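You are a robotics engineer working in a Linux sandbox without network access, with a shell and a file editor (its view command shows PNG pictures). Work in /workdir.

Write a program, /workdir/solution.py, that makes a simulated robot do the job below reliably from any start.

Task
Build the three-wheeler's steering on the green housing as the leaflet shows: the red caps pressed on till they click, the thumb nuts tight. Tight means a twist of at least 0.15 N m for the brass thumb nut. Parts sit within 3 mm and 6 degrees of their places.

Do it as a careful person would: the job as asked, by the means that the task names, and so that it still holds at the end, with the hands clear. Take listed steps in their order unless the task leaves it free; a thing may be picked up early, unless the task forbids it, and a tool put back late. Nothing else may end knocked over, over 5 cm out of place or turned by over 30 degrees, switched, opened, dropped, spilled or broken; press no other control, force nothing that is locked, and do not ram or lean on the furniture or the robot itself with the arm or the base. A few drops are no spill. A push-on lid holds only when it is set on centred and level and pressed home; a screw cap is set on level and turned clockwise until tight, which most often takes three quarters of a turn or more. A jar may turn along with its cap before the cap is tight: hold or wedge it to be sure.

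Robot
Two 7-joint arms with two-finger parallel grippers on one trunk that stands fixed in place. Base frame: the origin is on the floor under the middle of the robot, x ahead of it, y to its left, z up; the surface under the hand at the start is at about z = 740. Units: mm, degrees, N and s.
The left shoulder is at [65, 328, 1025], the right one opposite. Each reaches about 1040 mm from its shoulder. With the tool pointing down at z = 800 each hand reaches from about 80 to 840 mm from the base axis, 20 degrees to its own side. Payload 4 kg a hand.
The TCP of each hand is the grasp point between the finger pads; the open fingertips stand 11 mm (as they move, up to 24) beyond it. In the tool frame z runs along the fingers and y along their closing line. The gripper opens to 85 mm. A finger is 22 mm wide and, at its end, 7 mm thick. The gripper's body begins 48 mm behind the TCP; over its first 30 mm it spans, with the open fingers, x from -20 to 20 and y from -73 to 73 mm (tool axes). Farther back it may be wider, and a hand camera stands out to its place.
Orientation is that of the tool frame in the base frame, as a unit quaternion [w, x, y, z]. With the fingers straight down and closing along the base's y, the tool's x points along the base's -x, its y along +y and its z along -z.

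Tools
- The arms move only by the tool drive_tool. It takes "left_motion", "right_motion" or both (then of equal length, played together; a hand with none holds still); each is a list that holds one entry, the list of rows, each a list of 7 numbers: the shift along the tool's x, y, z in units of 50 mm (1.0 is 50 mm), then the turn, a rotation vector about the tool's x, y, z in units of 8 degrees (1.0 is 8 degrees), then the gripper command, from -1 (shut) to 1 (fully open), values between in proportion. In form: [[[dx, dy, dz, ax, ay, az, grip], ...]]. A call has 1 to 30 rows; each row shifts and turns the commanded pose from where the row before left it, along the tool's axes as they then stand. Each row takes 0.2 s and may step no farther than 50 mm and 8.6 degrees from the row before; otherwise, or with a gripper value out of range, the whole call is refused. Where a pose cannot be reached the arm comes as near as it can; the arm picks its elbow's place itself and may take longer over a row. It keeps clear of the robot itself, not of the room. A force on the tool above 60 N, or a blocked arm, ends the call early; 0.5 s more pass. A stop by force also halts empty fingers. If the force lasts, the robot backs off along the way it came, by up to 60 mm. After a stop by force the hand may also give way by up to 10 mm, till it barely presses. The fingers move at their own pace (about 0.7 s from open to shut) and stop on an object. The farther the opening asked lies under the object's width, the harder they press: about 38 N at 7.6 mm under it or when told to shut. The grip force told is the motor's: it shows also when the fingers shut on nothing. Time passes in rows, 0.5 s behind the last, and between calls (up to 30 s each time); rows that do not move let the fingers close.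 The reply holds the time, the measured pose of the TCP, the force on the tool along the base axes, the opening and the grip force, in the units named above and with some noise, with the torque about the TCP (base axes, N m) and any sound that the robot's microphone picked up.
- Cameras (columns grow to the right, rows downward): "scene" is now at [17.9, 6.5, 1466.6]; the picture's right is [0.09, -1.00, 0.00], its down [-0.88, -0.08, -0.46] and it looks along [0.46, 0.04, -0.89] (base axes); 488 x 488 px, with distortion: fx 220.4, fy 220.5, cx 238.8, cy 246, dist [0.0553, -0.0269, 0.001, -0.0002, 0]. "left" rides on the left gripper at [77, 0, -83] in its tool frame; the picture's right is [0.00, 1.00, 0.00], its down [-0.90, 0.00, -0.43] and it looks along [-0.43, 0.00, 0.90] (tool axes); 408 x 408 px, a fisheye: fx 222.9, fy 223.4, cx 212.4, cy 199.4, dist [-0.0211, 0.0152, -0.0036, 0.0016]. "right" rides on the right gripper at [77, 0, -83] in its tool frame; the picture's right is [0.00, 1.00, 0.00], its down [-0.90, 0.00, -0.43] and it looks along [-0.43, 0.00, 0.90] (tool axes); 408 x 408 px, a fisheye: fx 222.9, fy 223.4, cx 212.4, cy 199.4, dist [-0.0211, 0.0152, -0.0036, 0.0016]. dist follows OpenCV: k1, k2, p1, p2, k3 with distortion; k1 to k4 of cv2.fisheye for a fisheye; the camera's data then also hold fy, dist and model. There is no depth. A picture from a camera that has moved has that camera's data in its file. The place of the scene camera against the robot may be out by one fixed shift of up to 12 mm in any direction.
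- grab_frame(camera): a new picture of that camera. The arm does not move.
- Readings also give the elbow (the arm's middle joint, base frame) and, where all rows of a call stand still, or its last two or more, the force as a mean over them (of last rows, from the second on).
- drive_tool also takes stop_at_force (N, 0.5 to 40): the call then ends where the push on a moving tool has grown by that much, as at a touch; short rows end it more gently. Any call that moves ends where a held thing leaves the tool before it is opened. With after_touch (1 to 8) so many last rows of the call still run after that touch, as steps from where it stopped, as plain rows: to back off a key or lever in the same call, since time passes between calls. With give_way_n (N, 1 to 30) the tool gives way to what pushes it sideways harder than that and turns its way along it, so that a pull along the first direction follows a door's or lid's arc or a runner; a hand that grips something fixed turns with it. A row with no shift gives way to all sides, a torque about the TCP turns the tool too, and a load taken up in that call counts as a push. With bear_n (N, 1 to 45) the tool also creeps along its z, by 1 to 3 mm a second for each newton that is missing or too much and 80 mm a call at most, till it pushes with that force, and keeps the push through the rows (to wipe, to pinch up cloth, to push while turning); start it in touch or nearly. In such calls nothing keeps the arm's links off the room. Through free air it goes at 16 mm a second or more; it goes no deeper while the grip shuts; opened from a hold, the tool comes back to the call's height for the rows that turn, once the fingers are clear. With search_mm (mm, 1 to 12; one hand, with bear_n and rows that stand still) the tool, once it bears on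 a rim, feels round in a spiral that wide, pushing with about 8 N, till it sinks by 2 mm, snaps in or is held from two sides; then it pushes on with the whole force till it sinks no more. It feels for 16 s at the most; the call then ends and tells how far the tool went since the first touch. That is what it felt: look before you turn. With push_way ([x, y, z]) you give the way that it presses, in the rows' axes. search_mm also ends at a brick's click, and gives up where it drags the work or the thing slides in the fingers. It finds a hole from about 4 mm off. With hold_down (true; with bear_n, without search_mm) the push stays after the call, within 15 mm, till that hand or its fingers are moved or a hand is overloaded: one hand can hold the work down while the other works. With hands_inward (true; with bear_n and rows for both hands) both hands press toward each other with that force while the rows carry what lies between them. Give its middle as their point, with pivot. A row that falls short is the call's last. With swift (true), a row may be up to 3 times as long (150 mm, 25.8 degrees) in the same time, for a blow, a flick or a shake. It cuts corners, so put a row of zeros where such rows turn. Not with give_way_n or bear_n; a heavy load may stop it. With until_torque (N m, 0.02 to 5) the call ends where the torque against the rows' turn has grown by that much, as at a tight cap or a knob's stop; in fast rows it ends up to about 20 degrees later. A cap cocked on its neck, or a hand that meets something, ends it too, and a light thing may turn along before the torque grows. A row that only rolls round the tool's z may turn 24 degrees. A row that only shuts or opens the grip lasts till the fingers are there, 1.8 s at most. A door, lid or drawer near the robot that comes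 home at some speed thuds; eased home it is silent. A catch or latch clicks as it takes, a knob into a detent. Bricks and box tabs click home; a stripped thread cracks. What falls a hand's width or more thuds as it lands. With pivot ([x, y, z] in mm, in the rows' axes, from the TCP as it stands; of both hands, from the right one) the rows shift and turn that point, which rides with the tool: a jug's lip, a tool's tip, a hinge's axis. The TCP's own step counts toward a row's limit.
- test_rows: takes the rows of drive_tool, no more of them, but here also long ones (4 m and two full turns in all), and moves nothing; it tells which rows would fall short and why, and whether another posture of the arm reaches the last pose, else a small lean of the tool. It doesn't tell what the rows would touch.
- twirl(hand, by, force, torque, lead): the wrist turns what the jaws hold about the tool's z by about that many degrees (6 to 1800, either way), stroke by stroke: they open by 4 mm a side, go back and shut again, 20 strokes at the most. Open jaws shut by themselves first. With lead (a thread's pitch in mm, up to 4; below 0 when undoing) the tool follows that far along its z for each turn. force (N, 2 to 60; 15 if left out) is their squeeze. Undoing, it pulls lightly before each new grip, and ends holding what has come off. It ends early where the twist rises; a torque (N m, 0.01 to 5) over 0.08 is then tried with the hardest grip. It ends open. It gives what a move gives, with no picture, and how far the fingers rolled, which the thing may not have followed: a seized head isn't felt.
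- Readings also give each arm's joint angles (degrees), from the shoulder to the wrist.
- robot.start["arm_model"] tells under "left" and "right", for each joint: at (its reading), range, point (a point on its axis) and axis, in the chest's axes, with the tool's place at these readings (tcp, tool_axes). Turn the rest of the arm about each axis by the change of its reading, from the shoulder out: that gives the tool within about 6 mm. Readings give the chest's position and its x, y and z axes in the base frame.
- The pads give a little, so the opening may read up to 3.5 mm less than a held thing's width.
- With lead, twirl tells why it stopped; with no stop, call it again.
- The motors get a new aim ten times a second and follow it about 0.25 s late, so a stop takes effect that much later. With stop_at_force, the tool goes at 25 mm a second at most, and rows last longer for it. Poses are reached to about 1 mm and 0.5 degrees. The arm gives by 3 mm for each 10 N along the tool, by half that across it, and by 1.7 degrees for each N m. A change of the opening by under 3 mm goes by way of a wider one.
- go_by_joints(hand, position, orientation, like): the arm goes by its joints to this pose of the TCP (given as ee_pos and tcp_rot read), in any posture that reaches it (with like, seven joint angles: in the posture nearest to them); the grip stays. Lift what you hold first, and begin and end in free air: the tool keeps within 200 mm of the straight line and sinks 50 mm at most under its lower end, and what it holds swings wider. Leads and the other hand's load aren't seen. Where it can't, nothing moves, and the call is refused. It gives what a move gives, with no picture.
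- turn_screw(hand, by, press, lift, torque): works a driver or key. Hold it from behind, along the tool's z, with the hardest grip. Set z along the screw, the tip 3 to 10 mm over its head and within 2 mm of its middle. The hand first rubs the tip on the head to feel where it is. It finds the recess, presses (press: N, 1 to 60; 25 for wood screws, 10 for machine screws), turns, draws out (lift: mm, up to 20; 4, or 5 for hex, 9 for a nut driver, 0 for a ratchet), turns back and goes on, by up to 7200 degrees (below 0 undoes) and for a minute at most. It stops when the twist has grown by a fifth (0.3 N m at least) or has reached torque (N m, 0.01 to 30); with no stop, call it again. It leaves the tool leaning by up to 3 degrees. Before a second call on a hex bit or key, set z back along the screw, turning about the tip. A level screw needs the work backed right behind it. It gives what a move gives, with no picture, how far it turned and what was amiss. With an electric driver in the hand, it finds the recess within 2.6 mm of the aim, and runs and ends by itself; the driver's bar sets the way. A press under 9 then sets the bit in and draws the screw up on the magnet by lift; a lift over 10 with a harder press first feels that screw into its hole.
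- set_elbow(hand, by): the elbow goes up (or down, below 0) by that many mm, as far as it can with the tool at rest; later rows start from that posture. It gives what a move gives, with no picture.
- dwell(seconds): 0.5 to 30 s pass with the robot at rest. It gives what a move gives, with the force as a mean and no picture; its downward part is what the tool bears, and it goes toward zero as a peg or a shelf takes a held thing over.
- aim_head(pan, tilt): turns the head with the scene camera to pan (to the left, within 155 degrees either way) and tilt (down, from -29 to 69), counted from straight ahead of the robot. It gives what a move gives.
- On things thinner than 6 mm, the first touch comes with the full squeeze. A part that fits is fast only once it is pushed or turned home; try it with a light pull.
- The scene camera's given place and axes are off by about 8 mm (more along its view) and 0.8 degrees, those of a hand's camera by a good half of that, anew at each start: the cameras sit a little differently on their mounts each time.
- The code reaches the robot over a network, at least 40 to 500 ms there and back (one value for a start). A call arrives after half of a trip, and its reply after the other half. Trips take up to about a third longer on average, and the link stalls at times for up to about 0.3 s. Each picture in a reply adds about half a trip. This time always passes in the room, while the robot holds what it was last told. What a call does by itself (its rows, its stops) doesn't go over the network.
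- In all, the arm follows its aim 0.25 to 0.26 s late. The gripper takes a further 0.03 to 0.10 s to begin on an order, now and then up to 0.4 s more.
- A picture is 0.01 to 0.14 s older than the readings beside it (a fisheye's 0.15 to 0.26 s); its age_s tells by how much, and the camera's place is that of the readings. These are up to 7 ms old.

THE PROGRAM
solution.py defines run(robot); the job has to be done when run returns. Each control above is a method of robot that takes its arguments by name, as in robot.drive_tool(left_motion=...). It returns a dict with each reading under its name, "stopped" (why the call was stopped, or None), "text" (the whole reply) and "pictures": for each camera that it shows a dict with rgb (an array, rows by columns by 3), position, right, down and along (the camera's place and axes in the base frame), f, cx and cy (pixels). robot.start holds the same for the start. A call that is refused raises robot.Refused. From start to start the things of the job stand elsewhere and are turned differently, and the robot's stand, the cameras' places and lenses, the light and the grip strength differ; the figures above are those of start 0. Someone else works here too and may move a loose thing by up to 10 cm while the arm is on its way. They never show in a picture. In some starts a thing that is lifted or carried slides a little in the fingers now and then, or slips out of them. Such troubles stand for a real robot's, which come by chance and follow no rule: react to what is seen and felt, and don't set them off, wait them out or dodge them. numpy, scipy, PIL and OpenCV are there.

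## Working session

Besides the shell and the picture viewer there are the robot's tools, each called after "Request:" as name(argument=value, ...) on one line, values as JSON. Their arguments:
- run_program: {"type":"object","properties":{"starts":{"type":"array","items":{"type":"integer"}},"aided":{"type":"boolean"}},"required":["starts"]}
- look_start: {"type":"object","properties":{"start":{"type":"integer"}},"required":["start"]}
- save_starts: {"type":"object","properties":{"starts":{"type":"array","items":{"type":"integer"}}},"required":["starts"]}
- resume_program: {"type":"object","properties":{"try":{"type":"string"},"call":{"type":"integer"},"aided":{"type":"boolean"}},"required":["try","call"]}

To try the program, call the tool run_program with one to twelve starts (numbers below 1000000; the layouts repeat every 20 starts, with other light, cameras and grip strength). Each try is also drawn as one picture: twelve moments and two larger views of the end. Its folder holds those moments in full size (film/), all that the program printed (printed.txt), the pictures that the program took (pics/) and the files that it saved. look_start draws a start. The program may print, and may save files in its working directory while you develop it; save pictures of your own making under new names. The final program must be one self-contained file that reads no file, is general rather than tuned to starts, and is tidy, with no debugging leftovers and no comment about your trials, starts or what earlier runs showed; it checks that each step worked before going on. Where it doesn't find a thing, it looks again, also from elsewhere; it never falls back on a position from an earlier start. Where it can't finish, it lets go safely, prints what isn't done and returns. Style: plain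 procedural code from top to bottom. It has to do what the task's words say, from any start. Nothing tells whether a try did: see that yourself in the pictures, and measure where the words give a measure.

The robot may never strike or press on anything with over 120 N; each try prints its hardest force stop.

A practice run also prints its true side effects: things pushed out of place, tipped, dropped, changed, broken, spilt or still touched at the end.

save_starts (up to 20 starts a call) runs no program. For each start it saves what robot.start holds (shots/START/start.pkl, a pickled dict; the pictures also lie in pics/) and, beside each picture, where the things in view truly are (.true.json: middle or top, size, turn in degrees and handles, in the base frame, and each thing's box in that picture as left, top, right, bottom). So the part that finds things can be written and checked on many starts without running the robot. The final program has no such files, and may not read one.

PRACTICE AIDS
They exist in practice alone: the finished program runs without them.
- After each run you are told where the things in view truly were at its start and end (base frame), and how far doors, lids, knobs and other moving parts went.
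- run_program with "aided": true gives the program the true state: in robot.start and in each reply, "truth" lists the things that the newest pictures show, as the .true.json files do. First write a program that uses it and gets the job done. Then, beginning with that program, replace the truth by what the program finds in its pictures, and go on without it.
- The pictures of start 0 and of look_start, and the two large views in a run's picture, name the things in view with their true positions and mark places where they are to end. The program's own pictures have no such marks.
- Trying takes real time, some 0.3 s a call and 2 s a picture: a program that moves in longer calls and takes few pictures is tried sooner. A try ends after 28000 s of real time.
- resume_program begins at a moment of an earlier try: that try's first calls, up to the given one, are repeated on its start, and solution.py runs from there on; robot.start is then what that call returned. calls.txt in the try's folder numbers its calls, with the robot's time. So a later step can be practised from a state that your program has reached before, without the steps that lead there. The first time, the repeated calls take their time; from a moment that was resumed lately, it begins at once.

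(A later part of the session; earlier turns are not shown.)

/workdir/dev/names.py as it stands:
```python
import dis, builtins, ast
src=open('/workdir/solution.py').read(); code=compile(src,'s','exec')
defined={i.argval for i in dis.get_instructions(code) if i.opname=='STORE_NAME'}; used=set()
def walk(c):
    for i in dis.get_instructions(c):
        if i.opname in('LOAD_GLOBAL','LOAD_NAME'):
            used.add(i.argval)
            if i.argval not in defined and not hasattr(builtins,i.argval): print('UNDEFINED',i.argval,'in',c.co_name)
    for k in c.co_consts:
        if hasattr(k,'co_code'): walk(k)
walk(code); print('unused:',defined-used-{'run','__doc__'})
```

```bash
cd /workdir && wc -l src/* solution.py && cat build.sh
```

```text
   227 src/p1_shapes.py
   147 src/p2_parts.py
   215 src/p3_motion.py
   312 src/p4_vision.py
   218 src/p5_find.py
   142 src/p6_plan.py
   286 src/p7_handle.py
    98 src/p8_job.py
  1711 solution.py
  3356 total
#!/bin/bash
# build.sh        -> development build with logging; build.sh final -> clean program
cd /workdir
if [ "$1" = final ]; then cat src/p*.py | grep -v '#D$' > solution.py; else cat src/p*.py dev/log.py $2 > solution.py; fi
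python3 -m py_compile solution.py && wc -l solution.py; python3 dev/names.py; rm -rf __pycache__
```

```bash
cd /workdir && cat src/p1* src/p2* src/p3*
```

```text
"""Build the three-wheeler's steering on the green housing, step by step as the leaflet shows.

Every part is found by fitting its outline to the hand cameras' pictures, picked with a grasp
that is checked for reach and clearance, measured again in the fingers and lowered by touch.

Poses are 4 x 4 matrices in the board's frame: the origin lies on top of the housing midway
between its kingpins, x points away from the robot, y to its left, z up. Units: mm, degrees, N.
"""
from types import SimpleNamespace

import cv2
import numpy as np
from scipy.ndimage import gaussian_filter1d
from scipy.spatial.transform import Rotation

X, Y, Z = np.eye(3)
state = SimpleNamespace()


# ---------------------------------------------------------------- poses

def unit(v):
    v = np.asarray(v, float)
    return v / np.sqrt((v * v).sum(-1, keepdims=True) + 1e-24)


def turn(axis, degrees=1.0):
    return cv2.Rodrigues(np.radians(degrees) * np.asarray(axis, float))[0]


def turn_vector(rotation):
    return np.degrees(Rotation.from_matrix(rotation).as_rotvec())


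def pose_of(place=(0, 0, 0), rotation=None):
    pose = np.eye(4)
    pose[:3, 3] = place
    if rotation is not None:
        pose[:3, :3] = rotation
    return pose


def inverse(pose):
    return pose_of(-pose[:3, 3] @ pose[:3, :3], pose[:3, :3].T)


def apply(pose, points):
    return np.asarray(points, float) @ pose[:3, :3].T + pose[:3, 3]


def shifted(pose, by):
    return pose_of(pose[:3, 3] + by, pose[:3, :3])


def backed(pose, by):
    """A tool's pose drawn back along its fingers."""
    return shifted(pose, -by * pose[:3, 2])


def turned_about(pose, point, rotation):
    return pose_of(point + rotation @ (pose[:3, 3] - point), rotation @ pose[:3, :3])


def distance(a, b):
    return np.linalg.norm(a[:3, 3] - b[:3, 3])


def angle(a, b):
    return np.degrees(np.arccos(np.clip((np.sum(a[:3, :3] * b[:3, :3]) - 1) / 2, -1, 1)))


def up_turn(direction):
    """The shortest rotation that makes this direction point up."""
    direction = unit(direction)
    axis = np.cross(direction, Z) if abs(direction[2]) < 0.999999 else X
    return turn(unit(axis), np.degrees(np.arccos(np.clip(direction[2], -1, 1))))


# ---------------------------------------------------------------- solids
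# A solid is a union of convex lumps, each given by its corner points.

BEARINGS = unit(np.unique(np.round(
    [turn(axis, a) @ np.roll(axis, 1) for axis in (X, Y, Z) for a in np.arange(0, 360, 22.5)]
    + [unit([x, y, z]) for x in (-1, 1) for y in (-1, 1) for z in (-1, 1)], 6) + 0.0, axis=0))


def box(x0, x1, y0, y1, z0, z1):
    return np.array([[x, y, z] for x in (x0, x1) for y in (y0, y1) for z in (z0, z1)], float)


def bevelled(x, y, z):
    return np.vstack([box(-1, 1, -1, 1, -1, 1) * ([x, y, z] - 0.7 * (1 - axis)) for axis in (X, Y, Z)])


def cylinder(x, y, radius, z0, z1, sides=24):
    a = np.arange(sides) * 2 * np.pi / sides
    return np.vstack([np.c_[x + radius * np.cos(a), y + radius * np.sin(a), np.full(sides, z)]
                      for z in sorted({z0, z1})])


def solid_of(*lumps):
    points = np.vstack(lumps)
    starts = np.cumsum([0] + [len(lump) for lump in lumps[:-1]])
    middles = np.array([(lump.min(0) + lump.max(0)) / 2 for lump in lumps])
    radii = np.array([np.linalg.norm(lump - m, axis=1).max() for lump, m in zip(lumps, middles)])
    return SimpleNamespace(lumps=lumps, points=points, starts=starts, middles=middles, radii=radii,
                           bounds=np.maximum.reduceat(points @ BEARINGS.T, starts))


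def gap(solid, pose, other, other_pose, sweep=(0, 0, 0)):
    """The least clearance between two solids while the first one shifts by `sweep`."""
    relative = inverse(other_pose) @ pose
    sweep = np.asarray(sweep, float) @ other_pose[:3, :3]
    middles = apply(relative, solid.middles) @ BEARINGS.T + np.minimum(BEARINGS @ sweep, 0)
    rough = (middles[:, None] - other.bounds).max(2) - solid.radii[:, None]
    if rough.min() > 15:
        return rough.min()
    axes = relative[:3, :3].T
    across = unit(np.cross(axes[:, None], np.eye(3)).reshape(9, 3) + 1e-9)
    ways = np.vstack([BEARINGS, BEARINGS @ axes, across, -across])
    low = np.minimum.reduceat(ways @ apply(relative, solid.points).T, solid.starts, axis=1)
    high = np.maximum.reduceat(ways @ other.points.T, other.starts, axis=1)
    low += np.minimum(ways @ sweep, 0)[:, None]
    return (low[:, :, None] - high[:, None]).max(0).min()


def clearance(solid, pose, things, sweep=(0, 0, 0)):
    return min([gap(solid, pose, other, at, sweep) for other, at in things], default=99.0)


def inside(point, things, margin=0.0):
    return any((BEARINGS @ apply(inverse(pose), point) < solid.bounds + margin).all(1).any() for solid, pose in things)


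def hidden(eye, points, things, margin=1.0):
    """Which points have one of the things between them and the eye."""
    result = np.zeros(len(points), bool)
    for solid, pose in things if len(points) else []:
        ways = pose[:3, :3] @ BEARINGS.T
        start, run = (eye - pose[:3, 3]) @ ways, (points - eye) @ ways + 1e-9
        for bounds in solid.bounds[(start + np.minimum(run.min(0), 0) < solid.bounds + margin).all(1)]:
            share = (bounds + margin - start) / run
            result |= np.where(run < 0, share, 0).max(1) < np.where(run > 0, share, 0.975).min(1)
    return result


def in_the_way(things, eyes, place, radius):
    """The things' lumps that may hide a ball of this radius from one of the eyes."""
    line = np.vstack([np.linspace(eye, place, 30) for eye in eyes])
    kept = []
    for solid, pose in things:
        beyond = (apply(inverse(pose), line) @ BEARINGS.T)[:, None] - solid.bounds
        near = (beyond.max(2) < np.tile(np.linspace(8, radius + 8, 30), len(eyes))[:, None]).any(0)
        if near.any():
            kept.append((SimpleNamespace(bounds=solid.bounds[near]), pose))
    return kept


def housing_deck():
    corners = [(20.1, 70.1), (-40.9, 70.1), (-73.2, 50.8)]
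    rim = np.vstack([cylinder(x, s * y, 14.5, 0, 0) for x, y in corners for s in (1, -1)])
    rim = cv2.convexHull(rim[:, :2].astype(np.float32))[:, 0]
    return np.array([[x, y, z] for x, y in rim for z in (-7.3, -0.3)], float)


def tyre(y, z):
    rings = [cylinder(0, 0, 37.3 + 12.65 * np.cos(a), 12 * np.sin(a), 12 * np.sin(a), 40)
             for a in np.radians(np.arange(-90, 91, 18))]
    return np.vstack(rings)[:, [0, 2, 1]] + [0, y, z]


TABLE_Z, BOARD_Z = -52.0, -40.0
SIDES = (1, -1)
DECK = solid_of(housing_deck(), box(20, 89.5, -31.9, 31.9, -7.3, -0.3))
FITTINGS = solid_of(
    box(-61.3, -58.7, -34.3, 34.3, 0, 7), box(-41.3, -38.7, -34.3, 34.3, 0, 7),
    *[lump for s in SIDES for lump in (
        cylinder(0, 68 * s, 4, 0, 42, 8), cylinder(0, 32 * s, 8, 0, 28.5, 8),
        cylinder(0, 32 * s, 3, 28.5, 47, 8), box(-61, -39, 31.7 * s, 34.3 * s, 0, 7),
        box(-84.5, -70.8, 14 * s, 23.3 * s, 0, 12))])
BOARD = solid_of(
    box(-120, 180, -380, 380, TABLE_Z, BOARD_Z), box(-101, 48, -55, 55, BOARD_Z, -3.5),
    *[lump for s in SIDES for lump in (
        cylinder(105, 265 * s, 9, BOARD_Z, 0, 8), cylinder(105, 265 * s, 4, 0, 20, 8),
        box(124, 156, 101 + 45 * s, 109 + 45 * s, BOARD_Z, -23),
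        box(118, 162, -109 + 45 * s, -101 + 45 * s, BOARD_Z, -30),
        *[cylinder(-70, y * s, 7, BOARD_Z, -32, 8) for y in (195, 255, 315)])])
TABLE = solid_of(box(-400, 400, -900, 600, -100, TABLE_Z))
LEAFLET = solid_of(np.array([[x, y, z] for x, z in ((195, TABLE_Z), (318, 215), (390, 215), (390, TABLE_Z))
                             for y in (-211, 211)], float))
WALLS = solid_of(box(-900, 500, 600, 900, -100, 900), box(400, 700, -900, 900, -100, 900))


def fingertip(opening):
    """How far the fingertips stand beyond the TCP at this opening."""
    return np.sqrt(57.15 ** 2 - (opening / 2 - 6) ** 2) - 32.85


def hand_solids(opening):
    """The fingers' ends, their links and the back of the hand, in the tool's frame."""
    key = round(opening)
    if key not in state.hand_solids:
        y, tip = key / 2, fingertip(key)
        fingers = []
        links = [np.vstack([box(-15, 15, -18, 18, -50, -48), box(-20, 20, -42, 42, -100, -80)])]
        for s in SIDES:
            fingers += [box(-11, 11, s * y, s * (y + 7), tip - 38, tip),
                        box(-7.5, 7.5, s * (y + 6), s * (y + 13), tip - 38, tip - 7.5),
                        box(-14, 14, s * (y + 1), s * (y + 14), tip - 52, tip - 37)]
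            links.append(np.vstack([box(-19.5, 19.5, s * (y + 6), s * (y + 14), tip - 52, tip - 40),
                                    box(-8, 8, s * (y + 14), s * (y + 31), tip - 56, tip - 43),
                                    box(-8, 8, s * 40, s * (65 + y / 5), -80, -62),
                                    box(-19.5, 19.5, s * 8, s * 20, -85, -75)]))
        back = [cylinder(0, 0, 42, -350, -97, 12), box(-57, -28, -20, 20, -120, -78),
                box(64, 101, -17, 17, -118, -80), box(30, 82, -46, 46, -165, -140)]
        state.hand_solids[key] = solid_of(*fingers), solid_of(*links), solid_of(*back)
    return state.hand_solids[key]


def surroundings(*but):
    """Everything known to stand in the room as (solid, pose), except these parts."""
    things = [(solid, np.eye(4)) for solid in (TABLE, BOARD, LEAFLET, WALLS, *state.cloth)]
    things += [(DECK, state.housing), (FITTINGS, state.housing)]
    return things + [(part.solid, part.pose) for part in state.parts
                     if part.pose is not None and not any(part is other for other in but)]


# ---------------------------------------------------------------- the parts

def grasps_at(tip, approach, closing, width, cost=0.0):
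    """The two grasps, camera to either side, that put the middle of the fingertips at this point."""
    place = np.asarray(tip, float) - approach * fingertip(width)
    return [SimpleNamespace(pose=pose_of(place, np.array([np.cross(y, approach), y, approach]).T),
                            width=width, cost=cost, askew=False) for y in (closing, -closing)]


def askew(grasps, angles):
    """The grasps tipped sideways about the fingertips: good only for fetching a part to a better spot."""
    return [SimpleNamespace(pose=grasp.pose @ turned_about(np.eye(4), (fingertip(grasp.width) - 5) * Z, turn(X, by * s)),
                            width=grasp.width, cost=grasp.cost + 8 + by / 4, askew=True)
            for grasp in grasps for by in angles for s in SIDES]


def leaning_grasps(closing, width, floors, leans, slides=(0,), inset=4.0, cost=0.0):
    """Grasps from above, leaning about the closing line, whose pads reach down to one of the floors."""
    grasps = []
    for lean in sorted({s * lean for lean in leans for s in SIDES}):
        approach, across = turn(closing, lean) @ -Z, np.cross(closing, Z)
        edge = 11 * np.sign(lean) * turn(closing, lean) @ across
        corner = np.sign(lean) * np.interp(abs(lean), (0, 15, 45), (11, inset, 0)) * across
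        for rank, floor in enumerate(floors):
            for slide in slides:
                grasps += grasps_at(corner + floor * Z + slide * across - edge, approach, closing, width,
                                    cost + abs(lean) / 30 + 0.4 * rank + abs(slide) / 8)
    return grasps


def new_part(name, looks, solid, goal, entry, grasps, rests, turns, lean, short=0):
    """A part, as its colours with their outlines, its bulk and its place on the housing.

    It begins to go in `entry` above that place, held at most `lean` from the vertical, and is
    let go `short` of it. `rests` are its directions that can point up when it lies loose,
    `turns` leave it the same.
    """
    grasps = [grasp for grasp in grasps
              if all(gap(piece, grasp.pose, solid, np.eye(4)) > 1 for piece in hand_solids(grasp.width + 10))]
    return SimpleNamespace(name=name, looks=looks, solid=solid, goal=pose_of(goal), entry=entry, grasps=grasps,
                           rests=rests, turns=np.array([pose_of(rotation=r) for r in turns]), lean=lean,
                           short=short, pose=None, hold=None, fitted=False)


HALF_TURNS = [np.eye(3), turn(Z, 180), turn(X, 180), turn(Y, 180)]
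SPINS = [turn(Z, a) for a in range(0, 360, 15)]


def reflector():
    grasps = (leaning_grasps(Y, 40, (0.5, 4), (0, 15, 30), inset=6)
              + leaning_grasps(X, 7, (0.5, 4), (0, 15, 30, 45), (0, 10, -10), 9, cost=0.3))
    for height in (6, 9):
        approach = unit([1, 0, -1])
        grasps += grasps_at([2.5, 0, height] - 11 * unit([1, 0, 1]), approach, Y, 40, 5)
    return new_part("reflector", [("orange", solid_of(bevelled(3.35, 19.6, 13.8)))],
                    solid_of(box(-3.5, 3.5, -20, 20, -14, 14)), (-77.7, 0, 14), 12, grasps, (Z, X, Y), HALF_TURNS, 35)


def block(side):
    grasps = (leaning_grasps(Y, 26, (0.5,), (0, 15, 30, 45), (0, 5, -5), 7)
              + leaning_grasps(X, 16, (0.5,), (0, 15, 30, 45), (0, 5, -5, 10.5, -10.5), 9))
    return new_part("block", [("yellow", solid_of(bevelled(7.75, 12.7, 7.75)))],
                    solid_of(box(-8, 8, -13, 13, -8, 8)), (-50, 18 * side, 8), 7, grasps, (Z, Y),
                    [turn(Y, a) @ half for a in (0, 90) for half in HALF_TURNS], 47)


def bush(side):
    grasps = leaning_grasps(Y, 20.5, (-7, -1.2), (0, 15, 45), inset=3)
    return new_part("bush", [("silver", solid_of(cylinder(0, 0, 10.2, -1.9, 1.9)))],
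                    solid_of(cylinder(0, 0, 10.3, -2, 2, 12)), (0, 68 * side, 2), 42, grasps, (Z, X),
                    [flip @ spin for flip in HALF_TURNS[::2] for spin in SPINS], 17, 6)


def knuckle(side):
    wheel = tyre(48 * side, 12)
    body = [cylinder(0, 0, 10.7, 0.2, 23.8), cylinder(0, 12, 6.8, 8 * side, 38 * side, 16)[:, [0, 2, 1]],
            np.vstack([cylinder(-50.2, 0, 6.7, 6.8, 13.9), box(-9, -8, -6.7, 6.7, 6.8, 13.9)])]
    pin = cylinder(-50, 0, 3, 14, 28, 12)
    grasps = []
    for around in range(0, 360, 15):
        outward, sideways = turn(Y, around) @ Z, turn(Z, around) @ X
        for radius, cost in ((18, 0), (26, 0.5)):
            grasps += grasps_at([0, 48 * side, 12] + radius * outward, -outward, Y, 24, cost)
        if sideways[1] * side < -0.1:
            grasps += grasps_at(12 * Z - 9 * sideways, -sideways, Z, 24, 2)
            for x, y in ((-29, 0), (-19, -2 * side)):
                grasps += grasps_at([x, y, 10.3] - 5 * sideways, -sideways, Z, 7, 2)
    rests = [unit(up) * [1, side, 1] for up in ([0, 57, 82], [-58, 57, 58], [-78, 63, 0], [-58, 57, -58], [0, 57, -82], -Y)]
    return new_part("knuckle", [("pink", solid_of(wheel)), ("black", solid_of(*body)), ("silver", solid_of(pin))],
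                    solid_of(wheel[::2], *body, pin), (0, 68 * side, 4), 38, grasps, rests, [np.eye(3)], 62)


def rod():
    lumps = [box(-4.6, 4.6, -13.8, 13.8, 5, 20), box(-6.7, 6.7, -62, 62, 0, 5), cylinder(0, 0, 4, -14.7, 0, 12),
             cylinder(0, 68, 9, -0.2, 5.2), cylinder(0, -68, 9, -0.2, 5.2)]
    grasps = (leaning_grasps(X, 10, (7,), (0, 15, 30, 45), inset=9, cost=8)
              + leaning_grasps(Y, 28, (7, 10), (0, 15, 30, 45), inset=5))
    for lean, x, z, width in ((45, 4.6, 9.2, 28), (90, -0.8, 17.5, 28), (105, -2.8, 20.5, 28), (135, -1, -9.5, 8)):
        for s in SIDES:
            grasps += grasps_at([x * s, 0, z], turn(Y, lean * s) @ -Z, Y, width, 3)
    return new_part("rod", [("silver", solid_of(*lumps))], solid_of(*lumps), (-50, 0, 18), 15, grasps,
                    (Z, unit([1, 0, -0.29]), unit([1, 0, 0.25]), -Z), HALF_TURNS[:2], 47)


def cap(side):
    grasps = leaning_grasps(Y, 15, (-4, -2), (0, 15, 45))
    return new_part("cap", [("red", solid_of(cylinder(0, 0, 7.2, -5.9, 5)))],
                    solid_of(cylinder(0, 0, 7.4, -6, 6, 12)), (-50, 68 * side, 29), 10, grasps, (Z, X, -Z), SPINS, 2)


def plate():
    grasps = leaning_grasps(X, 32, (-8, -2.8), (0, 15, 30, 45), inset=10)
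    grasps += askew(leaning_grasps(X, 32, (-7.5,), (0, 15, 30), (0, 20, -20), 10), (13,))
    return new_part("plate", [("blue", solid_of(bevelled(15.8, 81.7, 4.2)))],
                    solid_of(box(-16, 16, -82, 82, -4, 4)), (0, 0, 32.7), 18.5, grasps, (Z, X), HALF_TURNS, 47)


def nut(side):
    lumps = [cylinder(0, 0, 12.2, -2.2, 6.3), cylinder(0, 0, 7, -6.3, -2.2)]
    grasps = leaning_grasps(Y, 24, (-5,), (0, 15, 45))
    return new_part("nut", [("brass", solid_of(*lumps))], solid_of(*lumps), (0, 32 * side, 43), 10.5, grasps,
                    (Z, X, -Z), SPINS, 2, 6)


def leaflet_order():
    return [reflector(), *map(block, SIDES), *map(bush, SIDES), *map(knuckle, SIDES), rod(),
            *map(cap, SIDES), plate(), *map(nut, SIDES)]


def is_large(part):
    return np.ptp(part.solid.points) > 60


def middle_of(part):
    return apply(part.pose, part.looks[0][1].middles[0])


def ground(place):
    """The height of what would bear a small thing put down here."""
    top = TABLE_Z
    for bounds in np.vstack([BOARD.bounds, DECK.bounds]):
        height = bounds[BEARINGS[:, 2].argmax()]
        if (BEARINGS @ [place[0], place[1], height - 1] <= bounds).all():
            top = max(top, height)
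    return top


# ---------------------------------------------------------------- the arms

def make_arm(name, side):
    """Work out the arm's measures by turning the maker's model to its zero posture."""
    model = state.robot.start["arm_model"][name]
    moved, points, axes = pose_of(state.robot.start["chest position"]), [], []
    for at, point, axis in zip(model["at"], model["point"], model["axis"]):
        points.append(apply(moved, point))
        axes.append(moved[:3, :3] @ axis)
        moved = moved @ turned_about(np.eye(4), np.array(point), turn(unit(axis), -at))
    heights = [points[1][2], points[3][2], points[5][2], apply(moved, model["tcp"])[2]]
    arm = SimpleNamespace(name=name, side=side, shoulder=np.array([*points[0][:2], heights[0]]),
                          links=np.diff(heights), signs=np.sign(np.sum(axes, axis=1)),
                          board=np.eye(4), opening=85.0, lens=None, lens_turn=np.eye(3), tint=np.ones(3))
    arm.aim = tool_pose(arm)
    arm.home = pose_of([340, 340 * side, 1000], turn(Z, -130 * side) @ turn(Y, 180))
    return arm


def tool_pose(arm):
    w, x, y, z = state.reading[arm.name + "_tcp_rot"]
    rotation = Rotation.from_quat([x, y, z, w]).as_matrix()
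    return inverse(arm.board) @ pose_of(state.reading[arm.name + "_ee_pos"], rotation)


def opening_of(arm):
    return state.reading[arm.name + "_opening"]


def joints_of(arm):
    return np.array(state.reading[arm.name + "_joint angles"]) * arm.signs


def set_board(arm, board):
    """Take `board`, a pose in the present frame, as the board's frame from now on."""
    arm.board = arm.board @ board
    arm.aim, arm.home = inverse(board) @ arm.aim, inverse(board) @ arm.home


def wrist_from_shoulder(arm, poses):
    return poses[..., :3, 3] - poses[..., :3, 2] * arm.links[2] - apply(inverse(arm.board), arm.shoulder)


def joints_for(arm, poses):
    """The joint angles that reach a pose, or each of many, with the elbow straight up."""
    upper, fore, _ = arm.links
    wrist = wrist_from_shoulder(arm, poses) @ arm.board[:3, :3].T
    span = np.clip(np.linalg.norm(wrist, axis=-1), 150, upper + fore - 0.1)
    swing = np.arctan2(wrist[..., 1], wrist[..., 0])
    lean = np.arccos(unit(wrist)[..., 2]) - np.arccos((upper ** 2 + span ** 2 - fore ** 2) / (2 * upper * span))
    bend = np.arccos((span ** 2 - upper ** 2 - fore ** 2) / (2 * upper * fore))
    hinge = np.stack([-np.sin(swing), np.cos(swing), 0 * swing], -1)
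    forearm = np.stack([np.cos(swing) * np.sin(lean + bend), np.sin(swing) * np.sin(lean + bend), np.cos(lean + bend)], -1)
    m = np.stack([np.cross(hinge, forearm), hinge, forearm], -2) @ arm.board[:3, :3] @ poses[..., :3, :3]
    return np.degrees([swing, lean, 0 * swing, bend, np.arctan2(m[..., 1, 2], m[..., 0, 2]),
                       np.arccos(np.clip(m[..., 2, 2], -1, 1)), np.arctan2(-m[..., 2, 1], m[..., 2, 0])])


def pose_for(arm, joints):
    pose = pose_of(arm.shoulder)
    for joint, axis, length in zip(joints, (Z, Y) * 4, (0, 0, arm.links[0], 0, arm.links[1], 0, arm.links[2])):
        pose = pose @ pose_of(length * Z, turn(axis, joint))
    return inverse(arm.board) @ pose @ pose_of(rotation=turn(Z, 180))


def strain(arm, poses):
    """0 for a pose in easy reach, up to 1 near the limits, infinite beyond them.

    The limits are those of the joints, and the room left to the trunk and the other arm.
    """
    q = joints_for(arm, poses)
    room = [q[3] - 13, 138 - q[3], 115 - abs(q[4]), q[5] - 14, 112 - q[5], (158 - abs(q[6])) / 2]
    for behind in (0, arm.links[2]):
        x, y, _ = np.moveaxis(apply(arm.board, poses[..., :3, 3] - behind * poses[..., :3, 2]), -1, 0)
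        room += [(arm.side * y + 70 + 0.8 * np.maximum(x - 340, 0)) / 6, (x - 170) / 3]
    room = np.min(room, axis=0)
    return np.where(room < 0, np.inf, np.clip(1 - room / 18, 0, 1))


def within_reach(arm, pose):
    """The pose, drawn level toward the shoulder as far as the arm's length asks."""
    wrist = wrist_from_shoulder(arm, pose)
    level = np.sqrt(max((arm.links[0] + arm.links[1] - 8) ** 2 - wrist[2] ** 2, 1))
    return shifted(pose, -unit(wrist * [1, 1, 0]) * max(0, np.hypot(*wrist[:2]) - level))


def nearest_arm(place):
    return min(state.arms.values(), key=lambda arm: np.linalg.norm(apply(arm.board, place) - arm.shoulder))


def drive(arm, poses, step=45.0, pause=0, openings=None, **options):
    """Move through these poses in straight lines. False if the robot stopped on the way."""
    rows, aims = [], [arm.aim]
    for pose, opening in zip(poses, openings or [arm.opening] * len(poses)):
        start = aims[-1]
        shift, roll = pose[:3, 3] - start[:3, 3], turn_vector(start[:3, :3].T @ pose[:3, :3])
        count = int(max(np.linalg.norm(shift) / step, np.linalg.norm(roll) / 8.4)) + 1
        for _ in range(count):
            move = shift @ aims[-1][:3, :3] / count
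            rows.append([*move / 50, *roll / count / 8, np.clip(opening / 42.5 - 1, -1, 1)])
            aims.append(aims[-1] @ pose_of(move, turn(roll / count)))
        arm.opening = opening
    rows += [[0] * 6 + rows[-1][6:]] * pause
    aims += aims[-1:] * pause
    for first in range(0, len(rows), 30):
        motion = {arm.name + "_motion": [np.array(rows[first:first + 30], float).tolist()]}
        state.reading = state.robot.drive_tool(**motion, **options)
        state.sounds += [line for line in state.reading["text"].splitlines() if line.startswith("heard")]
        arm.aim, now = aims[min(first + 30, len(rows))], tool_pose(arm)
        if "lies on the row's line" in (state.reading["stopped"] or ""):
            way = unit(arm.aim[:3, 3] - aims[first][:3, 3])
            arm.aim = shifted(arm.aim, way * (way @ (now[:3, 3] - arm.aim[:3, 3])))
        astray = distance(arm.aim, now) > 9 or angle(arm.aim, now) > 3
        if astray or distance(aims[0], now) > 60 or "bear_n" in options or "measured one" in (state.reading["stopped"] or ""):
            arm.aim = now
        if astray or state.reading["stopped"]:
            return False
    return True


def set_fingers(arm, opening):
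    drive(arm, [arm.aim], openings=[float(np.clip(opening, 0, 85))])


def feel(arm, shift, force=5.0, step=4.0):
    """Shift the hand slowly. False if it touched something on the way."""
    return drive(arm, [shifted(arm.aim, shift)], step, stop_at_force=force)


def press(arm, force, **options):
    """Bear straight down with this force."""
    drive(arm, [arm.aim], pause=2, bear_n=force, push_way=(-arm.aim[2, :3]).tolist(), **options)


def settle(arm, pose, tolerance=0.35):
    """Correct the aim until the measured TCP is at the pose; the joints stick a little."""
    for _ in range(5):
        now = tool_pose(arm)
        error = pose[:3, 3] - now[:3, 3]
        if np.hypot(*error[:2]) < tolerance and abs(error[2]) < tolerance + 0.3 and angle(pose, now) < 0.5:
            return
        gain = 1.0 if np.linalg.norm(error) > 1.5 else 0.7
        roll = turn_vector(pose[:3, :3] @ now[:3, :3].T) * (angle(pose, now) > 0.4)
        if not drive(arm, [pose_of(arm.aim[:3, 3] + gain * error, turn(roll) @ arm.aim[:3, :3])], 5, stop_at_force=8):
            return


def set_posture(arm, pose):
    """Go to a pose in free air by the joints, ending with the elbow straight up."""
    target = arm.board @ pose
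    x, y, z, w = Rotation.from_matrix(target[:3, :3]).as_quat().tolist()
    try:
        state.reading = state.robot.go_by_joints(
            hand=arm.name, position=target[:3, 3].tolist(), orientation=[w, x, y, z],
            like=(joints_for(arm, pose) * arm.signs).tolist())
    except state.robot.Refused:
        return False
    arrived = distance(tool_pose(arm), pose) < 3
    arm.aim = pose if arrived else tool_pose(arm)
    return arrived


def raise_elbow(arm):
    """The elbow drifts sideways as the hand turns; bring it back up."""
    if abs(joints_of(arm)[2]) > 25:
        state.reading = state.robot.set_elbow(hand=arm.name, by=300)
        note("elbow", joints_of(arm)[2], distance(arm.aim, tool_pose(arm)))  #D


def swing(arm, start, end):
    """Poses along an even turn of the joints, never sinking below the straight line."""
    q0, q1 = joints_for(arm, start), joints_for(arm, end)
    count = int(max(np.abs(q1 - q0).max() / 7.5, distance(start, end) / 40)) + 1
    path = []
    for share in np.arange(1, count) / count:
        pose = pose_for(arm, q0 + share * (q1 - q0))
        pose[2, 3] = start[2, 3] + share * (end[2, 3] - start[2, 3])
        path.append(within_reach(arm, pose))
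    return path + [end]


def holding(arm):
    return arm.opening == 0 and opening_of(arm) > 2.5


def travel(arm, goal, held=None):
    """Bring the hand, and the part it holds, to a pose in free air by the lowest clear way."""
    other = state.arms[-arm.side]
    if goal is not arm.home and distance(other.aim, other.home) > 30:
        travel(other, other.home)
    things = surroundings(held)
    load = [(solid, np.eye(4)) for solid in hand_solids(max(arm.opening, opening_of(arm)))]
    load += [(held.solid, held.hold)] if held else []
    best = None
    for height, front in [(z, x) for z in (TABLE_Z, 40, 70, 100, 130, 160, 200, 240) for x in (400, 140, 60)]:
        lifted = [within_reach(arm, shifted(pose, max(0, height - pose[2, 3]) * Z)) for pose in (arm.aim, goal)]
        ends = [shifted(pose, min(0, front - pose[0, 3]) * X) for pose in lifted]
        path = swing(arm, *ends)
        room = min([clearance(solid, pose @ at, things) for pose in path[:-1] for solid, at in load], default=99)
        if best is None or room > best[0] + 1:
            best = room, [arm.aim, lifted[0], ends[0], *path, lifted[1], goal]
        if room > 16:
            break
    way = [pose for before, pose in zip(best[1], best[1][1:]) if not np.allclose(before, pose, atol=1e-3)]
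    if drive(arm, way or [goal], 30 if held else 45, pause=2):
        raise_elbow(arm)
        return True
    note("TRAVEL FAILED", goal[:3, 3], goal[:3, 2], distance(goal, tool_pose(arm)), angle(goal, tool_pose(arm)), joints_of(arm), joints_for(arm, goal))  #D
    if held and not holding(arm):
        return False
    feel(arm, within_reach(arm, shifted(arm.aim, max(0, 170 - arm.aim[2, 3]) * Z))[:3, 3] - arm.aim[:3, 3], 15)
    above = within_reach(arm, shifted(goal, max(0, 170 - goal[2, 3]) * Z))
    return set_posture(arm, above) and drive(arm, [goal], 30, pause=2)
```

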